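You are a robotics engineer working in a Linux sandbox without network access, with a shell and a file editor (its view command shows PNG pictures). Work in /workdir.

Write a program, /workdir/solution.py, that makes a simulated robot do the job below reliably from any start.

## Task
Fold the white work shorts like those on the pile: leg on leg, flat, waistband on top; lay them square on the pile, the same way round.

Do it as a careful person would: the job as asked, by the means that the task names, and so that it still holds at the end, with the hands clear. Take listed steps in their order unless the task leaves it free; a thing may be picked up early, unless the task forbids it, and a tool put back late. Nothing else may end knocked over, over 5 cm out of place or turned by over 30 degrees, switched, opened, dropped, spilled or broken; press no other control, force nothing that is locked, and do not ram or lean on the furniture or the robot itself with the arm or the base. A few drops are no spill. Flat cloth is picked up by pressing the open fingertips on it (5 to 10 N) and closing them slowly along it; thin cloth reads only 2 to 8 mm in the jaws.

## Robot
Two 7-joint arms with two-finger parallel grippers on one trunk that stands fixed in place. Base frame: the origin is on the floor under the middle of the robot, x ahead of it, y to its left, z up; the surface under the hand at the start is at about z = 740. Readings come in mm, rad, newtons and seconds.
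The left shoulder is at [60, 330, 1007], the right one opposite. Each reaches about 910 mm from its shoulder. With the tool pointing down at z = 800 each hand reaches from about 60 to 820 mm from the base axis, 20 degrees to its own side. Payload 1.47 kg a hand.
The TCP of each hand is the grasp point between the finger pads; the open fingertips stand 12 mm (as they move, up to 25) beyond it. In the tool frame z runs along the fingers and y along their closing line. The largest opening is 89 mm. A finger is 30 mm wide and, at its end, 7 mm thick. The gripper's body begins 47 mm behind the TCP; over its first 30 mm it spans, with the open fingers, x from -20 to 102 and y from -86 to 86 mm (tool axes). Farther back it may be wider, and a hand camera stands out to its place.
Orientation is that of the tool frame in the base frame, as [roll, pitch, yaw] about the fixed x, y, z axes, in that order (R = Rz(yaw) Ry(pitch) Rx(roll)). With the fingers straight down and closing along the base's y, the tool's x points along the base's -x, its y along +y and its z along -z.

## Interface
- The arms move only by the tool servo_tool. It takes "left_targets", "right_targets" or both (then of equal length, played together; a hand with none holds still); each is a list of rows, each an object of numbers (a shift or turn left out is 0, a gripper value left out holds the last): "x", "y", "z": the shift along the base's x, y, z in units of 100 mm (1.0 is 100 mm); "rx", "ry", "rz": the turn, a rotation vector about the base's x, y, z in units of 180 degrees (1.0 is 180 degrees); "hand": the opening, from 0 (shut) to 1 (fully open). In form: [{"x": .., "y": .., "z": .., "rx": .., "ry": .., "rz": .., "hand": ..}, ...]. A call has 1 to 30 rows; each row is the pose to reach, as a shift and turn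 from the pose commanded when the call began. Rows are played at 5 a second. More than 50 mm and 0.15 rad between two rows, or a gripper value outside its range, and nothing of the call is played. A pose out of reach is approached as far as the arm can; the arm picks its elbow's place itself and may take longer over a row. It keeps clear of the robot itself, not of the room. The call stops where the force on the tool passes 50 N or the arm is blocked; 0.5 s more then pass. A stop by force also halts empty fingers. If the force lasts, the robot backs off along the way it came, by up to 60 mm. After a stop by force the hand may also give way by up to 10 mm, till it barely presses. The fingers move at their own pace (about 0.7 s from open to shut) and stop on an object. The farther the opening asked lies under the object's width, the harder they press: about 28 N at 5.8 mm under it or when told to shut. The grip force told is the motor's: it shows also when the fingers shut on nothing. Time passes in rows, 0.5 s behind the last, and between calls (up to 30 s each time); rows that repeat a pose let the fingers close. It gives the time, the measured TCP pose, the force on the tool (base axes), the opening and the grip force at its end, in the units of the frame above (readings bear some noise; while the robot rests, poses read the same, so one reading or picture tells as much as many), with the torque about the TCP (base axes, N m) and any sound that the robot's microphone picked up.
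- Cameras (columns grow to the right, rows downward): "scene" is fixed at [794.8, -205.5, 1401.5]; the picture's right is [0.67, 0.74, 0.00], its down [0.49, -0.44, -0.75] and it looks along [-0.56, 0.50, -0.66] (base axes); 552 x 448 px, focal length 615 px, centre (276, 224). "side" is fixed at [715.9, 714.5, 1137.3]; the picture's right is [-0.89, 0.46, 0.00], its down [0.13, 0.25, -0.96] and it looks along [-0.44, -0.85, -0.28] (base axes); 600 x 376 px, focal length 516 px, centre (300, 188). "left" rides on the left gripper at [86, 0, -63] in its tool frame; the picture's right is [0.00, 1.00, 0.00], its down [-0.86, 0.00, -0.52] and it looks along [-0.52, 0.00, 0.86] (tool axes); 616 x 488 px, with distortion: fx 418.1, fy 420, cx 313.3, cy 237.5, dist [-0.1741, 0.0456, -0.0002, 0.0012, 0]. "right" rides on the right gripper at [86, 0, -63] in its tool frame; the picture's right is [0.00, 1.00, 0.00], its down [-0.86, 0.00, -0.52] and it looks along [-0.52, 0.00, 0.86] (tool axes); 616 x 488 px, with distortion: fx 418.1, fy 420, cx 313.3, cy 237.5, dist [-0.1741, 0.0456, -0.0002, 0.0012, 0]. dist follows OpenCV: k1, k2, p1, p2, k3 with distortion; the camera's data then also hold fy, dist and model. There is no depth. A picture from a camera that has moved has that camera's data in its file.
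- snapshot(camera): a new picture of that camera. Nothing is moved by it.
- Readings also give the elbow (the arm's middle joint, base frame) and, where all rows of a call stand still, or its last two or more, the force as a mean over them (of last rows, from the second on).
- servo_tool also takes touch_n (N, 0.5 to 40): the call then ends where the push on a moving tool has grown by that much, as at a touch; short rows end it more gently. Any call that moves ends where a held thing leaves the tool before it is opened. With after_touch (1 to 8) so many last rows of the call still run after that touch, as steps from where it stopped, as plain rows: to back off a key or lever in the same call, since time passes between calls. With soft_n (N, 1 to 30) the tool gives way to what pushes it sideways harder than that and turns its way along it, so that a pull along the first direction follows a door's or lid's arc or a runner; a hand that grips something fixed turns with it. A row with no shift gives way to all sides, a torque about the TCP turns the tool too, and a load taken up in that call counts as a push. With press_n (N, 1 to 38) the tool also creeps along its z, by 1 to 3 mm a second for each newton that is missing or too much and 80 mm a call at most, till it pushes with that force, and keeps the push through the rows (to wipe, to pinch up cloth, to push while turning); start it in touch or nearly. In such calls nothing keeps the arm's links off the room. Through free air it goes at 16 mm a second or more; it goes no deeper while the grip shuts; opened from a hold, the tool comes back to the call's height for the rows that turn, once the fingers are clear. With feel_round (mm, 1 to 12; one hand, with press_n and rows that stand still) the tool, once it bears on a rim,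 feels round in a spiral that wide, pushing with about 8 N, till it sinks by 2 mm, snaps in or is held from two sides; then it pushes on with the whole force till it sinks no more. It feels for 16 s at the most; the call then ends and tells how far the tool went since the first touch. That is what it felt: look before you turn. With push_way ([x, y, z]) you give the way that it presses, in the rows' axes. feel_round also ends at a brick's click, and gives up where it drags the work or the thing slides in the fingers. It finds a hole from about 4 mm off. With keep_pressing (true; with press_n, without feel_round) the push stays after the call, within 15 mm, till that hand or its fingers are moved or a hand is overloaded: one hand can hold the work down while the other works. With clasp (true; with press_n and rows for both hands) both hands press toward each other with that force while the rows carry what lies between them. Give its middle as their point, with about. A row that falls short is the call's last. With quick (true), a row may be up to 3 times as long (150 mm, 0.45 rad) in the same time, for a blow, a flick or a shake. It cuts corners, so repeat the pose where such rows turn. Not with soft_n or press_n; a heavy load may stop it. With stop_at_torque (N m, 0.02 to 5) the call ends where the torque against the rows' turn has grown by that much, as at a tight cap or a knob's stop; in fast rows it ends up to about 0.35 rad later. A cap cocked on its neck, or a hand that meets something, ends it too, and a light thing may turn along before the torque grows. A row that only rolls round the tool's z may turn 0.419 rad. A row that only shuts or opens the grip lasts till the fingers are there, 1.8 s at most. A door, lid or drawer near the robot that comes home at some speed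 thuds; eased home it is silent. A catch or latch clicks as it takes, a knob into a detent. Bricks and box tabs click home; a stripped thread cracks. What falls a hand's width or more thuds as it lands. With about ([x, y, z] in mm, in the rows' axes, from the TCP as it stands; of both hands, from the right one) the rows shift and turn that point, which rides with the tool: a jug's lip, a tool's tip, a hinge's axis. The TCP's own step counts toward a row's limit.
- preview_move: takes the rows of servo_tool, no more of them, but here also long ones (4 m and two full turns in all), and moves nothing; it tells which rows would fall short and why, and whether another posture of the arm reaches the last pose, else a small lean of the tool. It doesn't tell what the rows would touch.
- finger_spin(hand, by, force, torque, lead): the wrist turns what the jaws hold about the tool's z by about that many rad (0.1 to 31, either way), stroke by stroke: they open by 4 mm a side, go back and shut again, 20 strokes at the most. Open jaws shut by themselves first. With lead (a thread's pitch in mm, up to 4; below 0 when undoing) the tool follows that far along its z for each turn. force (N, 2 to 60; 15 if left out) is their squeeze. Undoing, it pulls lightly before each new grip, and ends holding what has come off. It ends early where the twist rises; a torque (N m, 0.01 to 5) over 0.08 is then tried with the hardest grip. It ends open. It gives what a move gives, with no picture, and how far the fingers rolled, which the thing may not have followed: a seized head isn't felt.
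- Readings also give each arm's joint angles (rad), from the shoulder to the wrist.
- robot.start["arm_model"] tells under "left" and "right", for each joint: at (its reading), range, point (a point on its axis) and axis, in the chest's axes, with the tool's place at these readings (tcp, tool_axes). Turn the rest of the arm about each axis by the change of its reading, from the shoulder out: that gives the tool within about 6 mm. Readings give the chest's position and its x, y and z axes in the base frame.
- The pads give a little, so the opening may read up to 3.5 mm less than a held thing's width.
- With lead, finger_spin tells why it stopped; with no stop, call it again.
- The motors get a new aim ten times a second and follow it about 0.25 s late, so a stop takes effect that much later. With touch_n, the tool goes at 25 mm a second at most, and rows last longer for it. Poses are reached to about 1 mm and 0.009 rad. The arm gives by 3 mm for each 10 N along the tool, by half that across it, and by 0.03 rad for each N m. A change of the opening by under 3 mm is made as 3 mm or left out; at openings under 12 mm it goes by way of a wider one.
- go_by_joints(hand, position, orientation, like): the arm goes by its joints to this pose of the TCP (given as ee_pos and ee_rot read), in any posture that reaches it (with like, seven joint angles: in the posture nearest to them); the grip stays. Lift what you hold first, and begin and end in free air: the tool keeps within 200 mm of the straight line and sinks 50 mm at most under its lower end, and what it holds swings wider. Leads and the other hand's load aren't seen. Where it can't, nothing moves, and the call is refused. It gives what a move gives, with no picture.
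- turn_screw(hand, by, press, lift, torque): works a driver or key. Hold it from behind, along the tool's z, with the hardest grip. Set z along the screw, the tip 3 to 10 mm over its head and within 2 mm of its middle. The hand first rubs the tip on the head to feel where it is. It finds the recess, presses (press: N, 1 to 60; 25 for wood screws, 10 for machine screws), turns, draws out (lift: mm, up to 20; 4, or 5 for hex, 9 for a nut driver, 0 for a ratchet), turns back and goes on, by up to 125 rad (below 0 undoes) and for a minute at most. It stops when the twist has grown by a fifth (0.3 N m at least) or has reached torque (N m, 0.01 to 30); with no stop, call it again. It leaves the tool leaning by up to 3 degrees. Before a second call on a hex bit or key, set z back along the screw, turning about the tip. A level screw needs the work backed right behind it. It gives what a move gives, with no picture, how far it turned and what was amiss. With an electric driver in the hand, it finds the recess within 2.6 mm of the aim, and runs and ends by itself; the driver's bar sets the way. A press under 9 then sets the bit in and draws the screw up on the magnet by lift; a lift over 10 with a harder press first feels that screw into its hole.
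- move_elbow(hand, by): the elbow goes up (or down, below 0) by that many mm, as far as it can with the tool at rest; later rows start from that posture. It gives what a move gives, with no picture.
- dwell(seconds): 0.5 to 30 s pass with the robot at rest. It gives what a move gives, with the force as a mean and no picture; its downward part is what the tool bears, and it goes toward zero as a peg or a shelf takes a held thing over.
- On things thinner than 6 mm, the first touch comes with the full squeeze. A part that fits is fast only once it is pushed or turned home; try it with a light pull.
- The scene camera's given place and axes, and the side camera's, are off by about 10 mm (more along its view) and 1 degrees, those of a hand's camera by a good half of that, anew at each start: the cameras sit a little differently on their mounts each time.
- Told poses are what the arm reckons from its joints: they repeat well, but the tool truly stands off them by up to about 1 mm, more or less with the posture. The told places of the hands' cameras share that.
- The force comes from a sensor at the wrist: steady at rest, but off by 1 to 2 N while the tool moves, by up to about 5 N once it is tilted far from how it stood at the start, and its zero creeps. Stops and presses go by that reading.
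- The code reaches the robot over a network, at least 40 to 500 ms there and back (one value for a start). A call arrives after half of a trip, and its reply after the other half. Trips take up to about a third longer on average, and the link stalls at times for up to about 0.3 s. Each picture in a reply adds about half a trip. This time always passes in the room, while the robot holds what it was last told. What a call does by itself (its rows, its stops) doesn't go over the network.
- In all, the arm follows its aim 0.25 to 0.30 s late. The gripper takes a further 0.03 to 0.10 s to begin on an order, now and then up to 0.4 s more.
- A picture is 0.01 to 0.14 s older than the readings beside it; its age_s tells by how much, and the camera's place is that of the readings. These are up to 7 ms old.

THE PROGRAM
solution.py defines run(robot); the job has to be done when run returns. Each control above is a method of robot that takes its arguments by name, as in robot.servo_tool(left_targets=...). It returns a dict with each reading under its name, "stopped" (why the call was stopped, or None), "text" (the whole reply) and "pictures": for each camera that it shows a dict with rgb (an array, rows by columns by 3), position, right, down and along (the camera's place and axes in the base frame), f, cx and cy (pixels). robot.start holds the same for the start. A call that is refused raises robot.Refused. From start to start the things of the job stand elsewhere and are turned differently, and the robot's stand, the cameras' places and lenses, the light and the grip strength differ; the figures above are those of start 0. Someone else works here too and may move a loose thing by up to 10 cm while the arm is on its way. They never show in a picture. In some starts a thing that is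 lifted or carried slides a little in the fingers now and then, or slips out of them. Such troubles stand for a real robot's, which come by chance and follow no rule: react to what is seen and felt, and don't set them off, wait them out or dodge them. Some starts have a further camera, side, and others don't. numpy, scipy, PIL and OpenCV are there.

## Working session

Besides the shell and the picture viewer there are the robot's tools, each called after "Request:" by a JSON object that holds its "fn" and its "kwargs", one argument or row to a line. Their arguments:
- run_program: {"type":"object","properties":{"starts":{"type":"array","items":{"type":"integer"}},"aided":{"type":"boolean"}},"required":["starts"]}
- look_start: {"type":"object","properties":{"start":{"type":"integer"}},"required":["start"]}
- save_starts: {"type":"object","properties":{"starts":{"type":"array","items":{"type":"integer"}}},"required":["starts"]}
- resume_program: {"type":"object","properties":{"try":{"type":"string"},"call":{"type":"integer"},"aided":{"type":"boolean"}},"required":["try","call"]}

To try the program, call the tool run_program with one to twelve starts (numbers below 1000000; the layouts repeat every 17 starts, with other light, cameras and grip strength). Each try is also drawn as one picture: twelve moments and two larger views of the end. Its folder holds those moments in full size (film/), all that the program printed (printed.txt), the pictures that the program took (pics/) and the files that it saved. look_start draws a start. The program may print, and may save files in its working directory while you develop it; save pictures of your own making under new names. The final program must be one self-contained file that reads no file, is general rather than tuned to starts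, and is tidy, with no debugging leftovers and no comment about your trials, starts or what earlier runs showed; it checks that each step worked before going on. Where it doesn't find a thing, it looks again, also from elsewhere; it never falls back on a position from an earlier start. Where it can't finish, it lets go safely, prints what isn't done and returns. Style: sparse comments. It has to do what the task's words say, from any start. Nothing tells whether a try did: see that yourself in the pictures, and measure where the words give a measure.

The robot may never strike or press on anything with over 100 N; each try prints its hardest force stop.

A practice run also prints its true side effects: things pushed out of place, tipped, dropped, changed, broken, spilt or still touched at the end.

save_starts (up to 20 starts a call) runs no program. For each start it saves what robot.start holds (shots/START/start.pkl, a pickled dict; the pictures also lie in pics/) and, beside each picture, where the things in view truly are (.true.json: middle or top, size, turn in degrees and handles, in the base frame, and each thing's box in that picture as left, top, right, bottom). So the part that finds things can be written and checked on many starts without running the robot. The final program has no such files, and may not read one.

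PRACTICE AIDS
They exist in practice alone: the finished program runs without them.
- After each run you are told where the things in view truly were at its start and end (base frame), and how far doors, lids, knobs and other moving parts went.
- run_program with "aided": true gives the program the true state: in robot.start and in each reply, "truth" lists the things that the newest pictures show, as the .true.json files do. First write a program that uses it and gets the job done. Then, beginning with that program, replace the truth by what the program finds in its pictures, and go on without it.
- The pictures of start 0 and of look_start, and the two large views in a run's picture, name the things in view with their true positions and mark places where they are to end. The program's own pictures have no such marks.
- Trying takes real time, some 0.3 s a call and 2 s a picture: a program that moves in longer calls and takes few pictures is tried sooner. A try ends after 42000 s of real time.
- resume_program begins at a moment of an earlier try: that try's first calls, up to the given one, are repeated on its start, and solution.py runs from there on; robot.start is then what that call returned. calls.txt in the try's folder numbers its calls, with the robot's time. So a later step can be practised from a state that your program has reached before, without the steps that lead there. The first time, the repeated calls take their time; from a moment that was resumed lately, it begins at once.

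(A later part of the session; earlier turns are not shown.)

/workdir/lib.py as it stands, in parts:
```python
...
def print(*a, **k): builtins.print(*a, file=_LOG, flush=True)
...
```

View /workdir/pics/s1.png

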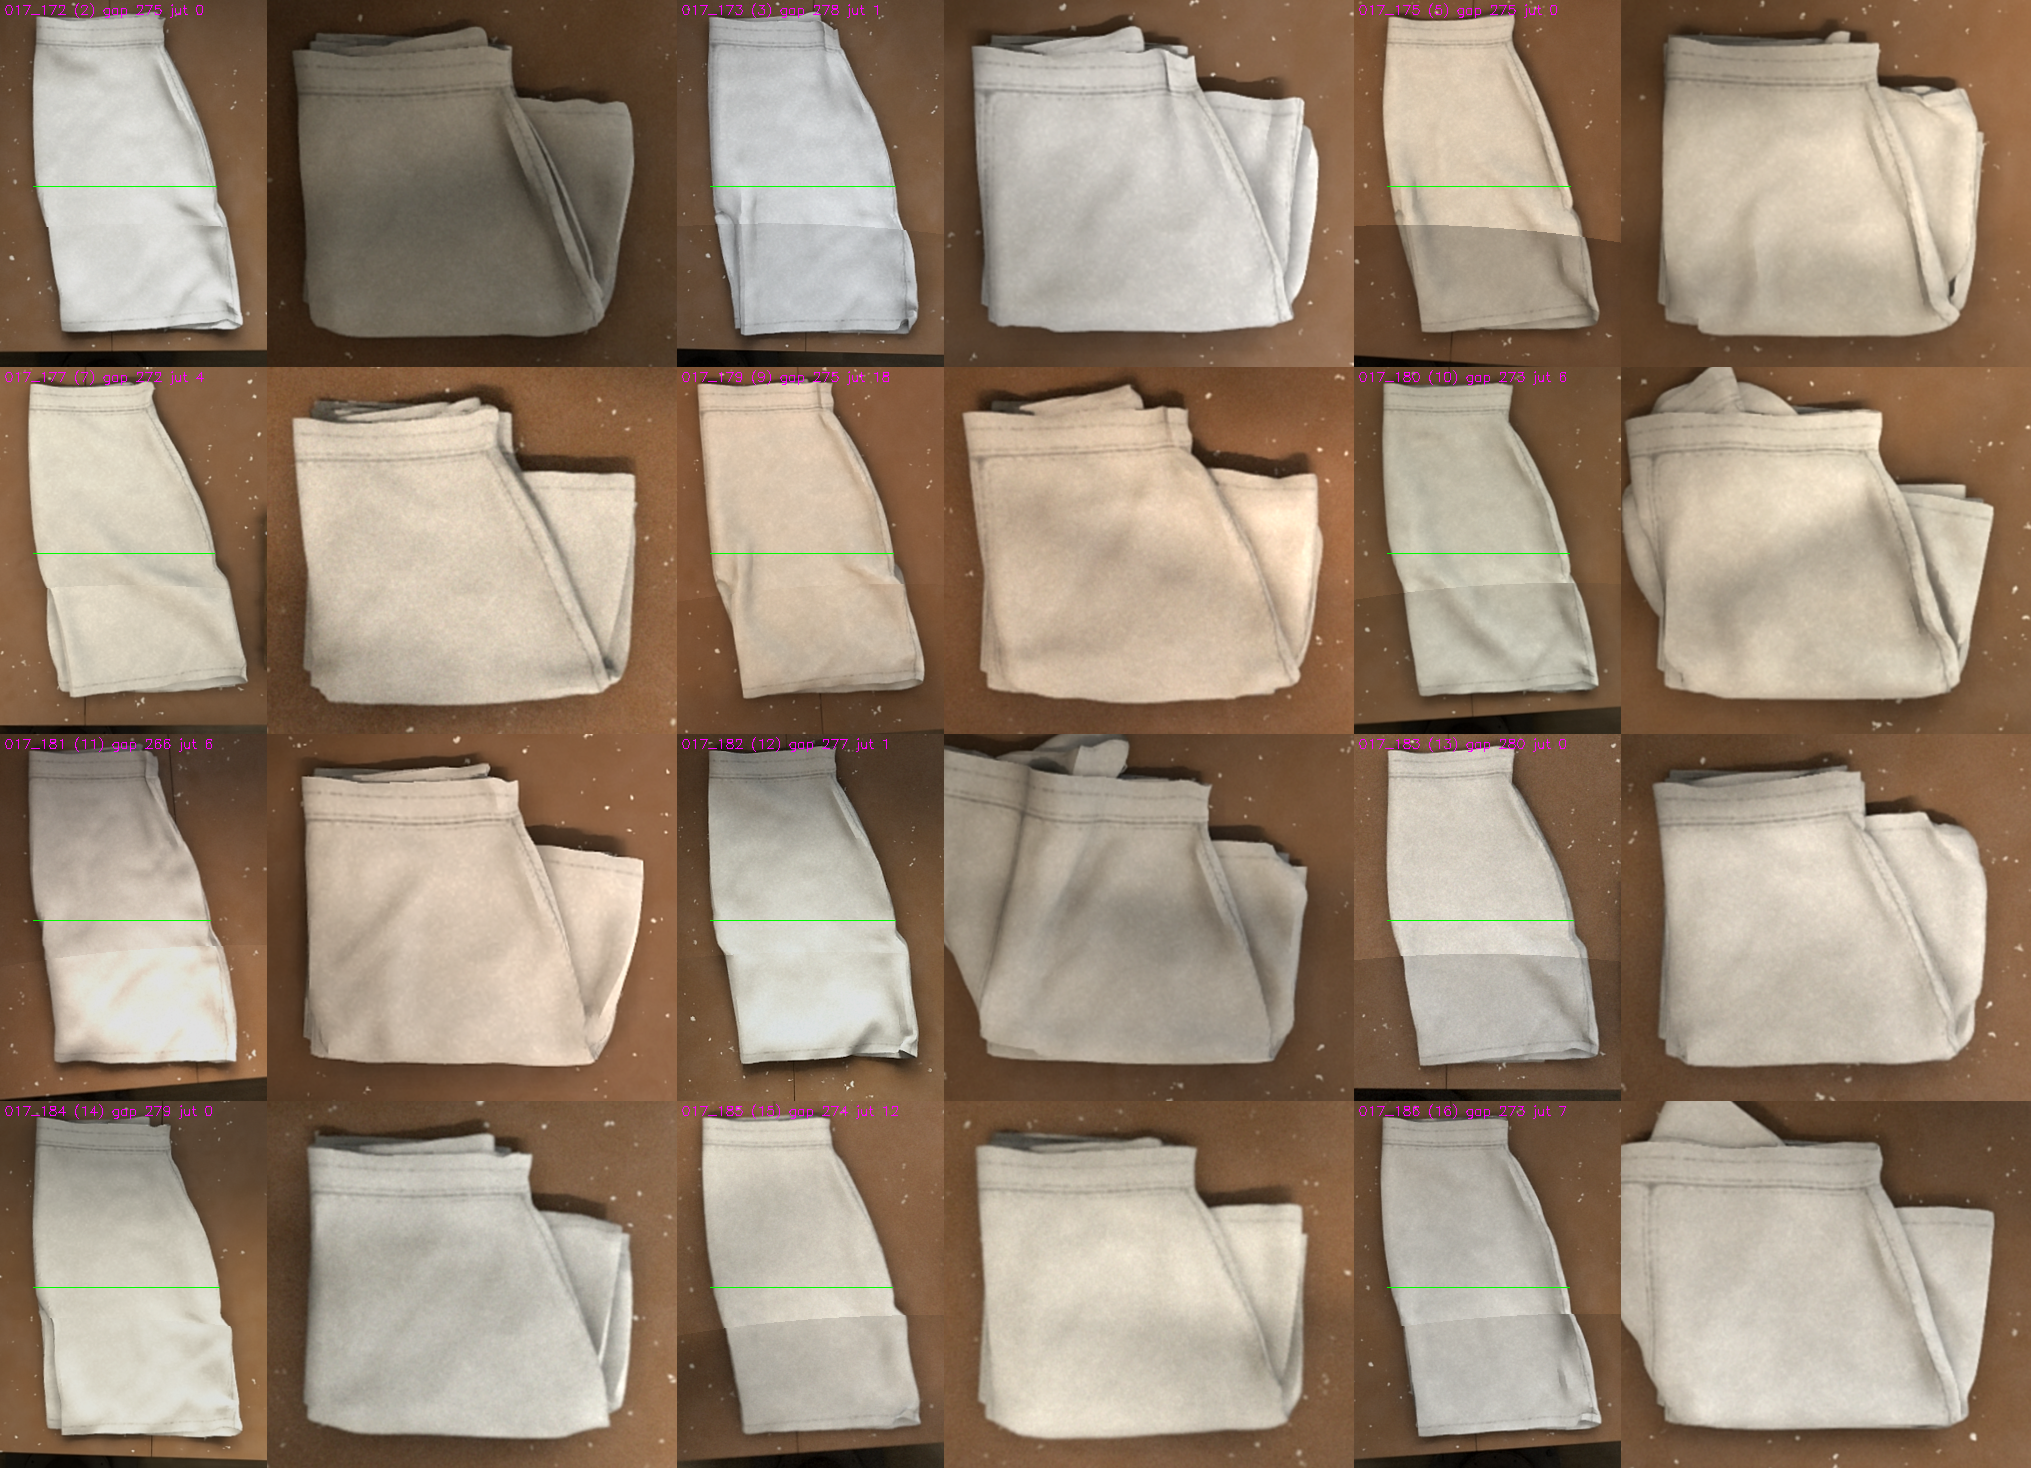

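```bash
cd /workdir && cat devtail.py mk.sh stage.py | head -120; ls runs/014_start5; tail -30 runs/014_start5/log.txt | cut -c1-260
```

```text
# ---- development only ----
import builtins, time, zlib, functools, traceback
_LOG = open('log.txt', 'w'); _T0 = time.time(); _STACK = []
def _log(*a): builtins.print(*a, file=_LOG, flush=True)
def _fmt(v):
    if isinstance(v, SimpleNamespace): v = vars(v)
    if isinstance(v, dict): return '{' + ', '.join(f'{k}: {_fmt(x)}' for k, x in v.items()) + '}'
    if isinstance(v, (list, tuple)): return '[' + ', '.join(_fmt(x) for x in v[:6]) + ']'
    if isinstance(v, np.ndarray): return str(np.round(v, 2).tolist()) if v.size < 12 else f'<{v.shape}>'
    if isinstance(v, (float, np.floating)): return str(round(float(v), 2))
    return str(v) if isinstance(v, (int, str, bool, np.integer, type(None))) else '.'
def _trace(fn, scope=True):
    @functools.wraps(fn)
    def g(*a, **k):
        if scope: _STACK.append(fn.__name__)
        try:
            r = fn(*a, **k); _log('=', fn.__name__, _fmt(r)); return r
        except Trouble as e:
            _log('= TROUBLE', fn.__name__, e); raise
        finally:
            if scope: _STACK.pop()
    return g
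for _n, _f in list(vars(Job).items()):
    if callable(_f) and _n not in ('__init__', 'outline', 'outlines', 'pile_outline', 'place_to_spread', 'place_to_hang', 'overview', 'aside', 'within_reach'): setattr(Job, _n, _trace(_f))
for _n in ('table_edge', 'mount_error', 'find_pile', 'waist_corners'): globals()[_n] = _trace(globals()[_n], False)
class _Robot:
    def __init__(s, r): s.r = r; s.start = r.start; s.Refused = r.Refused; s.n = 0; s.arms = Arms(r)
    def __getattr__(s, name):
        def call(**k):
            if time.time() - _T0 > LIMIT: raise TimeoutError
            s.n += 1; r = getattr(s.r, name)(**k); tag = _STACK[-1] if _STACK else ''
            if name == 'snapshot':
                t = next((t for t in r.get('truth', []) if t['name'] == 'white work shorts'), None)
                p = [(t['centre'], t['yaw']) for t in r.get('truth', []) if t['name'].startswith('folded')]
                _log(f"snap {tag} ('{k['camera']}',)", {**({a: t[a] for a in ('own_corners', 'neck', 'lies_open', 'top_z', 'corners')} if t else {}), 'pile': p})
                return r
            s.arms.state = r
            _log(s.n, '/'.join(_STACK[-2:]), name[:5], 't', r['time'], 'real', round(time.time() - _T0), *[
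                f"| {h[0]} {np.round(s.arms.at(h)[:3]).astype(int).tolist()} {np.round(s.arms.at(h)[3:], 2).tolist()} F{round(float(norm(np.array(r[h + '_wrist_force']))), 1)} w{r[h + '_width']} e{np.round(r[h + '_elbow']).astype(int).tolist()} q{np.round(r[h + '_joint angles'], 1).tolist()}"
                for h in HANDS if h + '_targets' in k or k.get('hand') == h])
            for l in r['text'].split('\n'):
                if l and not l.startswith(('left_', 'right_', 'time', 'chest', 'left joints', 'right joints', 'stops so', 'hardest press')) and 'as much as was asked' not in l: _log('   !', l)
            if tag in SPY and name == 'servo_tool' and len(k.get('left_targets', k.get('right_targets'))) > 3 and not k.get('quick'):
                cam = 'side' if 'side' in s.start['pictures'] else 'scene'
                q = s.r.snapshot(camera=cam); t = next((t for t in q.get('truth', []) if t['name'] == 'white work shorts'), {})
                _log(f"snap spy_{tag} ('{cam}',)", {a: t.get(a) for a in ('own_corners', 'neck')})
            return r
        return call
SPY = (); LIMIT = 9800
_run = run
def run(robot):
    rng = np.random.default_rng(zlib.crc32(robot.start['pictures']['left']['rgb'].tobytes()))
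    for name, values in VARIANTS.items():
        globals()[name] = values[rng.integers(len(values))]; _log('variant', name, globals()[name])
    _log('left', robot.start['left_ee_pos'])
    try: _run(_Robot(robot))
    except TimeoutError: _log('= TIMEOUT'); builtins.print('dev time limit')
_PILE = {0:(506,550),1:(517,533),2:(509,604),3:(575,303),4:(447,506),5:(464,398),6:(435,399),7:(596,423),8:(508,662),9:(468,496),10:(517,493),11:(636,322),12:(482,509),13:(614,336),14:(580,460),15:(493,601),16:(535,704)}
_FAULT = [None]
def _inject(name, when):
    fn = getattr(Job, name)
    def g(self, *a, **k):
        r = fn(self, *a, **k)
        if name == 'survey': _FAULT[0] = INJECT.get(min(_PILE, key=lambda i: norm(self.pile[:2] + (3, 1) - _PILE[i]))); _log('variant FAULT', _FAULT[0])
        elif _FAULT[0] == when: _FAULT[0] = None; _log('= INJECTED', when); raise Trouble('injected')
        return r
    setattr(Job, name, g)
_inject('survey', 0); _inject('measure_half', 'half'); _inject('overhang', 'pile'); _inject('measure_flat', 'flat')
_carry = Arms.carry
def _dropping(self, *goals, **k):
    _carry(self, *goals, **k)
    if _STACK and (_FAULT[0], _STACK[-1]) in (('drop', 'lay_on_pile'), ('hang', 'lay_flat')):
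        _FAULT[0] = None; _log('= INJECTED drop'); self.grip(['right'], .3); self.grip(['right'], 0)
Arms.carry = _dropping
_ffc = Job.find_first_corner
def _no_corner(self):
    if _FAULT[0] == 'heap': _FAULT[0] = None; _log('= INJECTED heap'); return None
    return _ffc(self)
Job.find_first_corner = _no_corner
_tsc = Job.take_second_corner
def _fall(self, yaw):
    if _FAULT[0] == 'fall':
        _FAULT[0] = None; _log('= INJECTED fall'); self.lifted = True; a = self.arms
        a.carry({'left': hold('left', a.tip('left')[:2], 870, a.at('left')[3])}, {'left': hold('left', self.place_to_spread() - (260, 0), 1330, yaw - .9)})
        a.grip(['left'], .3); a.grip(['left'], 0); raise Trouble('fell')
    return _tsc(self, yaw)
Job.take_second_corner = _fall
STOP_FLAT = False
_spread = Job.spread
def _stop(self):
    r = _spread(self)
    if STOP_FLAT and _FAULT[0] is None: _log('= SPREAD_DONE'); raise TimeoutError
    return r
Job.spread = _stop
INJECT = {}
#!/bin/bash
# mk.sh "{variants}" "{faults by layout}" : development build
cat main.py devtail.py > solution.py; echo "VARIANTS = ${1:-dict()}" >> solution.py; echo "INJECT = ${2:-dict()}" >> solution.py
import sys, glob, os, re, numpy as np, cv2
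from tools import *
def runs_of(n): return sorted(glob.glob(f'runs/{n}_*'),key=lambda s:int(s.split('start')[-1]))
def handpics(run):
    return [f for f in sorted(glob.glob(run+'/pics/*.png')) if ('left' in f or 'right' in f) and not os.path.basename(f).startswith('000')]
def tagged(run):
    fs=[f for f in sorted(glob.glob(run+'/pics/*.png')) if not os.path.basename(f).startswith('000')]; out=[]
    for l in open(run+'/log.txt'):
        m=re.match(r"snap (.*?) ?\((.*?)\)",l)
        if m:
            for c in re.findall(r"'(\w+)'",m.group(2)):
                if fs and c in os.path.basename(fs[0]): out.append((m.group(1),fs.pop(0),l))
    return out
def top(f, z=750, size=700, res=1.6, at=None):
    c=load(f); p=c['position']+c['along']*(z-c['position'][2])/c['along'][2]
    if at is not None: p=p+np.r_[at,0]
    x1,y1=p[0]+size/2,p[1]+size/2
    return gridlines(ortho(c,x1-size,x1,y1-size,y1,z,res),x1,y1,res,100)
def sheet(n,tag,out,size=700,px=440,nc=4,z=750,at=None,raw=False):
    ims=[]
calls.txt
film
film.png
log.txt
pics
printed.txt
solution.py
155 fold/pat_down servo t 305.4 real 4211 | l [349, 304, 847] [-0.03, -0.0, -0.01] F0.2 w35.7 e[-18, 236, 1278] q[-0.6, -0.5, 0.7, 2.8, 0.5, 0.8, -0.3]
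156 fold/pat_down servo t 308.5 real 4268 | l [351, 304, 805] [-0.03, 0.0, 0.0] F4.0 w35.7 e[23, 256, 1293] q[-0.6, -0.4, 0.8, 2.8, 0.5, 0.6, -0.3]
157 fold/pat_down servo t 309.9 real 4299 | l [348, 304, 883] [-0.03, 0.0, -0.0] F0.5 w35.7 e[-44, 229, 1267] q[-0.6, -0.6, 0.6, 2.8, 0.5, 1.0, -0.3]
158 fold/pat_down go_by t 311.4 real 4304 | l [353, 409, 884] [-0.03, 0.0, -0.0] F0.3 w35.7 e[20, 188, 1265] q[-1.0, -0.6, 0.8, 2.7, 0.5, 1.0, -0.7]
159 fold/pat_down servo t 312.7 real 4308 | l [353, 408, 884] [-0.03, -0.0, 0.01] F0.3 w35.7 e[20, 187, 1265] q[-1.0, -0.6, 0.8, 2.7, 0.5, 1.0, -0.7]
160 fold/pat_down servo t 313.7 real 4310 | l [352, 409, 847] [-0.03, -0.0, -0.0] F0.2 w35.7 e[36, 208, 1278] q[-1.1, -0.5, 0.8, 2.8, 0.5, 0.8, -0.7]
161 fold/pat_down servo t 316.8 real 4363 | l [354, 409, 806] [-0.03, 0.0, 0.0] F3.8 w35.3 e[66, 241, 1291] q[-1.1, -0.4, 1.0, 2.8, 0.5, 0.6, -0.7]
162 fold/pat_down servo t 318.1 real 4387 | l [351, 409, 882] [-0.04, -0.0, -0.0] F0.3 w35.7 e[18, 188, 1265] q[-1.0, -0.6, 0.8, 2.7, 0.5, 1.0, -0.7]
163 fold/pat_down go_by t 320.1 real 4391 | l [356, 516, 883] [-0.03, -0.0, -0.0] F0.1 w35.7 e[29, 320, 1303] q[-0.5, -0.3, -0.1, 2.6, -0.0, 0.8, -0.6]
164 fold/pat_down servo t 321.4 real 4394 | l [356, 516, 885] [-0.03, -0.0, 0.0] F0.1 w35.7 e[29, 319, 1303] q[-0.5, -0.3, -0.1, 2.6, -0.0, 0.8, -0.6]
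165 fold/pat_down servo t 322.4 real 4396 | l [356, 518, 847] [-0.03, -0.0, -0.0] F0.2 w35.7 e[51, 331, 1305] q[-0.5, -0.2, -0.1, 2.6, -0.0, 0.7, -0.6]
166 fold/pat_down servo t 325.5 real 4452 | l [357, 517, 806] [-0.03, 0.01, 0.0] F3.9 w35.7 e[82, 347, 1303] q[-0.5, -0.1, -0.1, 2.7, -0.0, 0.5, -0.6]
167 fold/pat_down servo t 326.9 real 4479 | l [354, 516, 882] [-0.03, -0.01, 0.01] F0.3 w35.7 e[28, 320, 1303] q[-0.5, -0.3, -0.1, 2.6, -0.1, 0.8, -0.6]
168 fold/pat_down go_by t 329.2 real 4488 | l [564, 389, 884] [-0.03, 0.0, 0.0] F0.3 w35.7 e[171, 364, 1281] q[-0.5, 0.2, 0.4, 2.0, -0.1, 0.9, -0.1]
169 fold/pat_down servo t 331.4 real 4494 | l [566, 386, 884] [-0.03, -0.01, -0.0] F0.3 w35.7 e[174, 365, 1280] q[-0.5, 0.2, 0.4, 2.0, -0.1, 0.9, -0.1]
170 fold/pat_down servo t 332.5 real 4496 | l [565, 387, 846] [-0.04, 0.0, -0.0] F0.1 w35.7 e[187, 371, 1273] q[-0.4, 0.3, 0.3, 2.1, -0.1, 0.8, -0.1]
171 fold/pat_down servo t 335.7 real 4545 | l [567, 388, 804] [-0.03, 0.0, -0.0] F3.5 w35.3 e[209, 379, 1260] q[-0.4, 0.4, 0.3, 2.1, -0.2, 0.7, -0.0]
172 fold/pat_down servo t 337.1 real 4577 | l [563, 387, 882] [-0.03, -0.0, 0.0] F0.5 w35.7 e[172, 363, 1281] q[-0.4, 0.2, 0.3, 2.0, -0.1, 0.9, -0.1]
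= pat_down None
173 fold/overhang go_by t 339.6 real 4587 | r [370, -450, 1150] [-0.0, 0.5, 0.0] F0.6 w88.9 e[-95, -233, 1242] q[-0.6, -0.8, 0.0, 2.4, 0.3, 1.2, -0.6]
174 fold/overhang go_by t 341.5 real 4591 | l [402, 397, 1211] [-0.03, 0.36, -0.01] F0.4 w35.7 e[-64, 293, 1275] q[-0.3, -0.6, 0.0, 2.0, 0.1, 1.4, -0.3]
175 fold/overhang servo t 342.9 real 4594 | l [402, 398, 1211] [-0.03, 0.36, -0.01] F0.9 w88.9 e[-64, 293, 1275] q[-0.3, -0.6, 0.0, 2.0, 0.1, 1.4, -0.3] | r [370, -450, 1150] [0.0, 0.5, 0.0] F0.5 w88.9 e[-94, -234, 1243] q[-0.6, -0.8, 0.0, 2.4, 0.3, 1.2, -0.6]
snap overhang ('left',) {'own_corners': [[534.0, 277.0, 786.0], [507.0, 269.0, 780.0], [596.0, 365.0, 788.0], [596.0, 392.0, 774.0]], 'neck': [599.0, 542.0, 791.0], 'lies_open': 0.31, 'top_z': 804.0, 'corners': [[337.0, 544.0, 780.0], [328.0, 285.0, 777.0], [5
= overhang [2.03, 11.42, 6.24, -2.83]
= fold None
177 let_go servo t 344.8 real 4600 | l [370, 400, 1149] [0.0, 0.49, 0.0] F1.0 w88.9 e[-130, 274, 1230] q[-0.3, -0.9, -0.0, 2.4, 0.1, 1.2, -0.3] | r [370, -450, 1150] [0.0, 0.5, 0.0] F0.3 w88.9 e[-94, -234, 1243] q[-0.6, -0.8, 0.0, 2.4, 0.3, 1.2, -0.6]
= let_go None
= put_pile_back None
178 let_go servo t 346.2 real 4604 | l [370, 400, 1151] [0.0, 0.5, 0.0] F0.9 w88.9 e[-131, 274, 1228] q[-0.3, -0.9, -0.0, 2.4, 0.1, 1.2, -0.3] | r [370, -450, 1150] [0.0, 0.49, -0.0] F0.5 w88.9 e[-93, -234, 1243] q[-0.6, -0.8, 0.0, 2.4, 0.3, 1.2, -0.6]
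= let_go None
```

```bash
cd /workdir && ls runs | tr '\n' ' '; for k in 180 182 186; do echo; echo == $k; grep -n snapshot runs/017_start$k/calls.txt | sed -n 12,24p | tr '\n' ';'; done; sed -n 96,140p runs/017_start186/calls.txt | tr '\n' ';'
```

```text
002_start0 003_start0 004_start0 004_start14 004_start5 005_start0 005_start1 005_start10 005_start12 005_start13 005_start14 005_start2 005_start4 005_start5 005_start6 005_start7 005_start9 006_start0 006_start1 006_start10 006_start12 006_start15 006_start16 006_start2 006_start4 006_start6 006_start7 006_start8 006_start9 007_start0 007_start1 007_start10 007_start12 007_start15 007_start2 007_start3 007_start4 007_start5 007_start7 007_start8 007_start9 008_start0 008_start1 008_start11 008_start13 008_start14 008_start15 008_start16 008_start2 008_start3 008_start6 008_start7 008_start8 009_start0 009_start1 009_start11 009_start13 009_start14 009_start15 009_start16 009_start2 009_start3 009_start6 009_start7 009_start8 010_start17 010_start18 010_start19 010_start20 010_start21 010_start22 010_start25 010_start26 010_start27 010_start28 010_start32 010_start33 011_start23 011_start24 011_start29 011_start30 011_start31 011_start34 011_start37 011_start38 011_start39 011_start43 011_start45 011_start50 012_start35 012_start36 012_start41 012_start42 012_start44 012_start47 012_start49 012_start54 012_start55 012_start62 012_start71 012_start79 013_start0 013_start10 013_start12 013_start13 013_start14 013_start3 013_start4 013_start5 013_start6 013_start7 013_start8 013_start9 014_start0 014_start10 014_start13 014_start29 014_start3 014_start31 014_start36 014_start38 014_start49 014_start5 014_start7 014_start8 015_start102 015_start103 015_start104 015_start105 015_start107 015_start110 015_start112 015_start113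 015_start114 015_start115 015_start116 015_start118 016_start119 016_start120 016_start122 016_start123 016_start125 016_start126 016_start127 016_start128 016_start130 016_start134 016_start139 016_start147 017_start172 017_start173 017_start175 017_start177 017_start179 017_start180 017_start181 017_start182 017_start183 017_start184 017_start185 017_start186 
== 180
37:37 52.9 s snapshot;48:48 78.2 s snapshot;62:62 112.1 s snapshot;65:65 115.1 s snapshot;76:76 135.4 s snapshot;79:79 138.3 s snapshot;91:91 160.1 s snapshot;94:94 163.1 s snapshot;98:98 169.2 s snapshot;136:136 243.1 s snapshot;141:141 251.3 s snapshot;145:145 257.6 s snapshot;149:149 263.7 s snapshot;
== 182
36:36 64.5 s snapshot;47:47 94.5 s snapshot;61:61 135.2 s snapshot;64:64 139.4 s snapshot;75:75 162.8 s snapshot;78:78 168.6 s snapshot;90:90 196.5 s snapshot;93:93 200.8 s snapshot;97:97 208.3 s snapshot;135:135 297.4 s snapshot;140:140 306.0 s snapshot;144:144 313.3 s snapshot;147:147 318.4 s snapshot;
== 186
45:45 72.7 s snapshot;59:59 104.7 s snapshot;62:62 107.6 s snapshot;73:73 126.2 s snapshot;76:76 129.1 s snapshot;87:87 149.2 s snapshot;90:90 152.0 s snapshot;93:93 157.7 s snapshot;102:102 185.4 s snapshot;140:140 260.7 s snapshot;151:151 281.4 s snapshot;154:154 285.3 s snapshot;158:158 290.5 s snapshot;96 171.9 s servo_tool;97 173.7 s servo_tool;98 179.8 s servo_tool;99 181.9 s servo_tool;100 184.2 s go_by_joints;101 185.3 s servo_tool;102 185.4 s snapshot;103 188.4 s go_by_joints;104 191.2 s go_by_joints;105 193.2 s servo_tool;106 194.4 s servo_tool;107 196.8 s servo_tool;108 199.2 s servo_tool;109 201.9 s servo_tool;110 204.3 s servo_tool;111 207.7 s servo_tool;112 211.1 s servo_tool;113 212.9 s servo_tool;114 214.2 s servo_tool;115 216.9 s go_by_joints;116 219.4 s servo_tool;117 221.6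 s go_by_joints;118 222.8 s servo_tool;119 223.6 s servo_tool;120 226.6 s servo_tool;121 227.8 s servo_tool;122 229.8 s go_by_joints;123 231.7 s servo_tool;124 232.5 s servo_tool;125 235.5 s servo_tool;126 236.7 s servo_tool;127 238.0 s go_by_joints;128 239.2 s servo_tool;129 240.0 s servo_tool;130 243.1 s servo_tool;131 244.3 s servo_tool;132 246.8 s go_by_joints;133 248.8 s servo_tool;134 250.4 s servo_tool;135 253.2 s servo_tool;136 255.1 s servo_tool;137 257.6 s go_by_joints;138 259.4 s go_by_joints;139 260.6 s servo_tool;140 260.7 s snapshot;
```

```bash
cd /workdir && cat > /tmp/w1.py <<'E'
import glob,re
for f in sorted(glob.glob('runs/01[0-4]*/log.txt')+glob.glob('runs/009*/log.txt')):
    L=open(f).read().split('\n'); cur=[]; out=[]
    for l in L:
        if '/lay_on_pile servo' in l:
            w=re.findall(r'\| (\w) \[[^]]*?(-?\d+)\] \[.*?\] F([\d.]+) w([\d.]+)',l)
            cur.append(w)
        if l.startswith('= lay_on_pile') or l.startswith('= TROUBLE lay_on'):
            ws=[(float(w[0][3]),float(w[1][3])) for w in cur if len(w)==2 and float(w[0][3])<25]
            fs=[(float(w[0][2]),float(w[1][2])) for w in cur if len(w)==2 and float(w[0][3])<25]
            zs=[(w[0][1]) for w in cur if len(w)==1][:2]
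            out.append(f'w {ws} F {fs[1:3]} z {zs}'); cur=[]
        if l.startswith('= overhang'): out.append('over '+str([round(float(x)) for x in re.findall(r'-?[\d.]+',l[10:])]))
    if out: print(f.split('/')[1],*out)
E
python /tmp/w1.py; grep -A1 lay_on_pile runs/014_start5/log.txt | cut -c1-330
```

```text
009_start0 w [(6.5, 9.9), (6.5, 9.9), (6.5, 8.4), (6.5, 7.6)] F [(3.3, 2.4), (6.5, 7.8)] z ['765', '765'] over [8, 4, 24, 9]
009_start1 w [(8.4, 6.8), (7.6, 6.4), (7.6, 5.6), (7.6, 5.2)] F [(2.3, 1.8), (3.0, 3.5)] z ['764', '764'] over [-2, 4, 38, 20]
009_start13 w [(8.5, 8.1), (7.2, 7.5), (6.8, 7.5), (6.8, 7.2)] F [(1.2, 1.2), (2.3, 2.8)] z ['766', '764'] over [12, 8, 30, 5]
009_start14 w [(10.0, 12.1), (8.0, 11.2), (8.0, 6.8), (8.3, 6.5)] F [(2.2, 2.1), (2.7, 4.6)] z ['764', '765'] over [5, 11, 34, -1]
009_start16 w [(9.7, 7.7), (9.2, 7.3), (8.8, 7.3), (8.8, 6.8)] F [(3.2, 2.6), (3.5, 2.6)] z ['766', '765'] over [43, 17, 35, 158]
009_start2 w [(7.9, 7.9), (7.6, 7.6), (7.2, 4.8), (7.6, 4.8)] F [(3.3, 2.3), (3.0, 3.4)] z ['766', '765'] over [7, 19, 21, 21]
009_start6 w [(7.6, 10.3), (7.1, 9.7), (7.1, 9.7), (7.1, 8.5)] F [(1.3, 2.0), (1.9, 2.7)] z ['769', '765'] over [9, 8, 28, 9]
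009_start7 w [(6.8, 6.8), (6.4, 6.0), (6.4, 5.6), (6.4, 4.8)] F [(2.6, 2.2), (1.8, 2.4)] z ['765', '765'] over [11, 21, 36, 2]
009_start8 w [(7.2, 8.0), (6.8, 6.8), (6.8, 6.0), (6.8, 5.2)] F [(3.6, 3.6), (6.4, 7.2)] z ['764', '764'] over [44, 25, 31, 124]
010_start17 w [(8.4, 8.0), (5.7, 7.6), (5.7, 7.1), (5.2, 7.1)] F [(3.0, 3.4), (9.0, 9.5)] z ['773', '764'] over [10, 4, 8, 3] over [10, 3, 9, 3]
010_start18 w [(7.1, 6.8), (4.8, 6.5), (4.8, 6.5), (4.8, 6.0)] F [(3.5, 4.1), (5.0, 4.4)] z ['772', '765'] over [16, 4, 6, -3] over [17, 5, 13, -4] over [-1, 9, 40, 11]
010_start19 w [(10.0, 8.3), (7.7, 6.5), (7.7, 5.6), (7.7, 5.6)] F [(3.1, 2.1), (3.0, 2.5)] z ['769', '765'] over [11, 17, 6, -3] over [11, 18, 11, -3] over [16, 11, 10, 7]
010_start20 w [(8.1, 7.5), (6.5, 7.5), (6.5, 7.3), (6.5, 6.8)] F [(1.4, 1.5), (1.1, 1.3)] z ['765', '766'] over [15, 23, 5, -3] over [16, 22, 7, -3]
010_start21 w [(10.8, 12.7), (10.0, 12.7), (10.0, 12.4), (10.0, 11.1)] F [(3.0, 2.3), (5.7, 5.8)] z ['770', '764'] over [19, 2, 1, 12] over [18, 0, 4, 12]
010_start25 w [(10.0, 6.8), (4.4, 6.4), (4.0, 6.0), (4.4, 6.0)] F [(1.6, 0.9), (2.5, 1.8)] z ['766', '766'] over [19, 12, 3, 5] over [19, 12, 8, 5] over [-2, 16, 39, 12]
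010_start26 w [(7.6, 9.9), (5.6, 6.3), (5.6, 6.3), (5.3, 5.9)] F [(2.9, 2.7), (5.0, 4.5)] z ['767', '764'] over [15, 17, 8, 5] over [15, 18, 13, 5]
010_start27 w [(6.4, 9.2), (6.0, 8.0), (6.0, 7.6), (6.0, 7.6)] F [(3.1, 3.0), (6.7, 5.8)] z ['766', '765'] over [14, 3, -1, -1] over [13, 2, 5, 1]
010_start32 w [(7.8, 8.5), (7.0, 5.2), (7.0, 5.2), (6.7, 4.8)] F [(1.3, 1.1), (1.6, 2.1)] z ['765', '774'] over [17, 18, 10, -2] over [18, 18, 12, -3] over [1, 21, 38, 4]
010_start33 w [(8.8, 9.6), (8.0, 8.8), (8.0, 8.8), (8.0, 7.7)] F [(3.4, 3.2), (4.8, 6.5)] z ['764', '764'] over [10, 14, 4, -2] over [10, 14, 7, -3] over [-14, 15, 41, 16]
011_start23 w [(6.9, 11.2), (6.4, 7.6), (6.4, 6.9), (6.4, 6.9)] F [(2.8, 2.2), (5.1, 4.3)] z ['764', '765'] over [10, 1, 4, -3]
011_start24 w [(10.3, 12.0), (10.1, 10.1), (9.6, 9.6), (10.1, 7.7)] F [(3.8, 4.1), (4.2, 4.2)] z ['766', '764'] over [5, 1, 0, -4]
011_start29 w [(8.7, 7.5), (6.4, 6.7), (6.4, 6.4), (6.4, 6.4)] F [(1.9, 2.5), (1.8, 2.8)] z ['766', '764'] over [8, 5, 4, -4]
011_start31 w [(10.4, 8.7), (10.1, 7.2), (9.7, 6.1), (9.7, 5.5)] F [(2.4, 2.4), (3.8, 4.4)] z ['765', '766'] over [7, 1, 6, -2]
011_start34 w [(8.4, 6.4), (8.0, 6.4), (7.6, 0.0)] F [(3.0, 3.2), (2.7, 0.7)] z ['765', '772']
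011_start37 w [(7.6, 8.0), (3.2, 6.8), (3.2, 6.4), (3.6, 6.4)] F [(3.7, 3.4), (4.1, 3.1)] z ['773', '766'] over [11, 8, 2, 2]
011_start39 w [(7.2, 7.2), (6.5, 6.5), (6.8, 6.5), (6.8, 6.5)] F [(3.4, 2.6), (4.7, 6.8)] z ['765', '766'] over [0, 2, 4, 11]
011_start50 w [(7.9, 7.6), (7.6, 6.5), (7.6, 6.5), (7.6, 6.5)] F [(2.6, 1.7), (2.5, 3.3)] z ['764', '764'] over [8, 6, 5, 2]
012_start35 w [(8.0, 11.6), (6.8, 8.4), (6.5, 6.8), (6.8, 6.8)] F [(3.6, 3.4), (4.6, 5.2)] z ['766', '765'] over [4, 3, 4, 7]
012_start41 w [(7.9, 7.9), (6.5, 6.5), (6.5, 6.5), (6.8, 6.5)] F [(2.4, 3.0), (3.0, 5.2)] z ['765', '765'] over [5, 1, 2, 3]
012_start42 w [(10.0, 8.4), (9.6, 8.0), (9.2, 7.2), (9.6, 6.8)] F [(3.2, 3.0), (2.1, 3.7)] z ['765', '765'] over [6, 9, 5, -3]
012_start49 w [(6.0, 7.2), (5.2, 7.2), (5.2, 7.2), (5.2, 6.8)] F [(3.6, 3.7), (7.8, 8.4)] z ['772', '765'] over [5, 1, 0, 5]
012_start54 w [(8.0, 7.1), (7.1, 6.9), (7.1, 6.9), (7.1, 7.1)] F [(1.3, 1.4), (2.2, 1.7)] z ['770', '764'] over [1, 0, 2, -3]
012_start62 w [(6.8, 10.6), (5.3, 4.9), (5.3, 4.9), (5.3, 4.9)] F [(2.5, 1.6), (1.6, 2.6)] z ['768', '765'] over [2, 1, 7, -3]
012_start71 w [(7.2, 8.5), (6.0, 7.5), (6.0, 7.5), (6.4, 7.5)] F [(2.0, 2.3), (2.6, 2.9)] z ['769', '764'] over [5, 2, 4, -3]
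012_start79 w [(10.3, 7.6), (8.5, 6.9), (8.5, 6.9), (8.5, 6.9)] F [(2.8, 2.9), (4.4, 6.3)] z ['766', '765'] over [1, 1, 3, -4]
014_start10 w [(7.6, 7.2), (6.4, 5.6), (6.4, 5.2), (6.4, 5.2)] F [(1.6, 0.9), (4.5, 3.5)] z ['767', '765'] over [4, 10, 3, -1]
014_start13 w [(7.2, 8.5), (6.8, 7.2), (6.8, 7.2), (7.2, 6.8)] F [(0.8, 1.3), (1.6, 0.9)] z ['765', '764'] over [4, 4, 5, 5]
014_start29 w [(6.1, 10.7), (4.3, 6.7), (4.3, 6.1), (4.9, 5.2)] F [(2.4, 2.6), (1.9, 2.2)] z ['769', '764'] over [20, 10, 3, 0]
014_start3 w [(8.2, 9.0), (5.9, 7.0), (5.9, 6.6), (6.6, 6.6)] F [(3.3, 2.1), (2.2, 2.2)] z ['767', '764'] over [12, 8, 3, -2]
014_start31 w [(11.2, 8.4), (8.7, 6.1), (8.4, 6.1), (8.7, 6.1)] F [(1.9, 1.7), (3.3, 2.4)] z ['766', '766'] over [6, 1, 5, -2]
014_start36 w [(8.1, 6.7), (7.2, 6.4), (7.2, 6.4), (7.2, 6.4)] F [(4.1, 3.8), (7.7, 7.2)] z ['766', '764'] over [5, 5, 11, -3]
014_start38 w [(8.2, 9.2), (6.9, 7.3), (6.9, 6.9), (7.3, 6.3)] F [(3.1, 2.3), (4.8, 4.0)] z ['772', '764'] over [7, 1, 7, -1]
014_start49 w [(6.8, 8.0), (6.8, 7.6), (6.8, 7.6), (7.2, 7.2)] F [(3.6, 3.8), (9.1, 8.3)] z ['768', '764'] over [6, 2, 6, -3]
014_start5 w [(7.7, 7.7), (7.3, 7.7), (7.3, 7.3), (7.7, 7.3)] F [(1.7, 1.8), (0.9, 2.3)] z ['765', '765'] over [2, 11, 6, -3]
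014_start7 w [(7.6, 6.4), (5.2, 6.4), (5.2, 6.0), (5.6, 6.0)] F [(2.7, 2.5), (3.3, 3.0)] z ['770', '764'] over [4, 2, 4, 9]
014_start8 w [(9.2, 9.2), (8.8, 7.2), (8.8, 7.2), (8.8, 7.2)] F [(3.3, 3.5), (4.4, 4.8)] z ['764', '764'] over [6, 0, 2, 5]
139 fold/lay_on_pile go_by t 271.0 real 3532 | l [507, -83, 892] [1.54, 0.0, -0.0] F0.2 w88.9 e[205, 201, 1233] q[0.7, 0.5, 0.0, 1.5, -0.0, 1.1, 2.3]
140 fold/lay_on_pile go_by t 273.1 real 3540 | r [502, -308, 892] [1.55, -0.0, 0.0] F0.2 w88.9 e[114, -327, 1300] q[0.0, 0.0, 0.0, 2.3, 0.0, 0.9, -1.5]
141 fold/lay_on_pile servo t 275.2 real 3545 | l [509, -83, 892] [1.54, 0.0, -0.0] F0.3 w66.8 e[206, 201, 1232] q[0.7, 0.5, 0.0, 1.5, -0.0, 1.1, 2.3] | r [502, -309, 892] [1.55, -0.0, 0.0] F0.5 w66.8 e[114, -328, 1300] q[0.0, 0.0, 0.0, 2.3, 0.0, 0.9, -1.5]
142 fold/lay_on_pile servo t 276.6 real 3549 | l [508, -84, 800] [1.54, -0.0, 0.0] F0.4 w66.8 e[225, 182, 1206] q[0.7, 0.7, 0.0, 1.6, -0.0, 0.9, 2.3] | r [502, -307, 800] [1.54, 0.0, -0.01] F0.4 w66.8 e[168, -326, 1285] q[0.0, 0.2, 0.0, 2.3, -0.0, 0.6, -1.5]
143 fold/lay_on_pile servo t 279.3 real 3591 | l [508, -84, 765] [1.54, -0.0, 0.0] F2.2 w67.2 e[233, 174, 1192] q[0.7, 0.7, 0.0, 1.6, -0.0, 0.8, 2.3]
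144 fold/lay_on_pile servo t 282.0 real 3693 | r [502, -308, 765] [1.54, 0.0, -0.01] F2.7 w66.8 e[193, -326, 1273] q[0.0, 0.3, 0.0, 2.4, -0.0, 0.5, -1.5]
145 fold/lay_on_pile servo t 284.6 real 3807 | l [509, -86, 770] [1.55, 0.0, -0.01] F7.4 w7.7 e[232, 176, 1194] q[0.7, 0.7, 0.0, 1.6, -0.0, 0.8, 2.3] | r [504, -306, 770] [1.55, 0.01, -0.0] F7.6 w7.7 e[189, -327, 1275] q[0.0, 0.3, 0.0, 2.4, -0.0, 0.5, -1.5]
146 fold/lay_on_pile servo t 287.1 real 3899 | l [547, -84, 1100] [1.54, 0.06, -0.05] F1.7 w7.3 e[226, 189, 1210] q[0.7, 0.6, 0.0, 0.8, -0.0, 1.7, 2.2] | r [540, -312, 1102] [1.55, -0.01, 0.0] F1.8 w7.7 e[119, -328, 1299] q[-0.0, 0.0, 0.0, 1.6, 0.0, 1.5, -1.5]
147 fold/lay_on_pile servo t 291.0 real 4017 | l [623, 524, 1086] [1.54, 0.01, -0.0] F0.9 w7.3 e[235, 368, 1245] q[-0.1, 0.5, -0.3, 1.1, 0.2, 1.6, 1.1] | r [604, 290, 1077] [1.53, 0.46, 0.54] F2.3 w7.3 e[242, -143, 1150] q[0.7, 0.9, 0.2, 0.7, -0.2, 0.8, -0.6]
148 fold/lay_on_pile servo t 294.1 real 4127 | l [364, 533, 815] [1.53, 0.01, 0.0] F2.6 w7.7 e[82, 356, 1303] q[-0.1, -0.1, -0.5, 2.6, -0.1, 0.6, 1.0] | r [355, 309, 817] [1.53, 0.01, 0.0] F1.1 w7.3 e[193, -84, 1110] q[1.0, 1.0, 0.2, 0.9, -0.2, 1.2, -0.3]
149 fold/lay_on_pile servo t 295.5 real 4168 | l [364, 533, 814] [1.53, -0.0, -0.0] F0.5 w35.7 e[85, 357, 1302] q[-0.1, -0.1, -0.5, 2.6, -0.1, 0.6, 1.0] | r [355, 310, 817] [1.53, 0.01, 0.0] F0.3 w35.3 e[193, -84, 1109] q[1.0, 1.0, 0.2, 0.9, -0.2, 1.2, -0.3]
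150 fold/lay_on_pile servo t 296.9 real 4196 | l [350, 534, 924] [1.53, -0.0, 0.0] F0.3 w35.7 e[-3, 339, 1298] q[-0.2, -0.4, -0.4, 2.5, -0.2, 1.0, 1.1] | r [341, 310, 927] [1.53, 0.01, 0.0] F0.8 w35.3 e[179, -83, 1124] q[1.1, 1.0, 0.2, 0.7, -0.2, 1.5, -0.3]
151 fold/lay_on_pile go_by t 299.2 real 4200 | r [420, 50, 1022] [0.8, 0.0, 0.0] F0.3 w35.3 e[127, -262, 1289] q[0.8, 0.2, 0.1, 1.7, -0.0, 1.3, 0.0]
152 fold/lay_on_pile servo t 300.6 real 4203 | r [420, 50, 1022] [0.8, 0.0, 0.0] F0.3 w88.9 e[128, -261, 1289] q[0.8, 0.2, 0.1, 1.7, -0.0, 1.3, 0.0]
= lay_on_pile None
153 fold/pat_down go_by t 303.1 real 4207 | l [349, 304, 883] [-0.03, -0.0, 0.0] F0.2 w35.7 e[-43, 223, 1265] q[-0.6, -0.6, 0.7, 2.8, 0.5, 1.0, -0.3]
```

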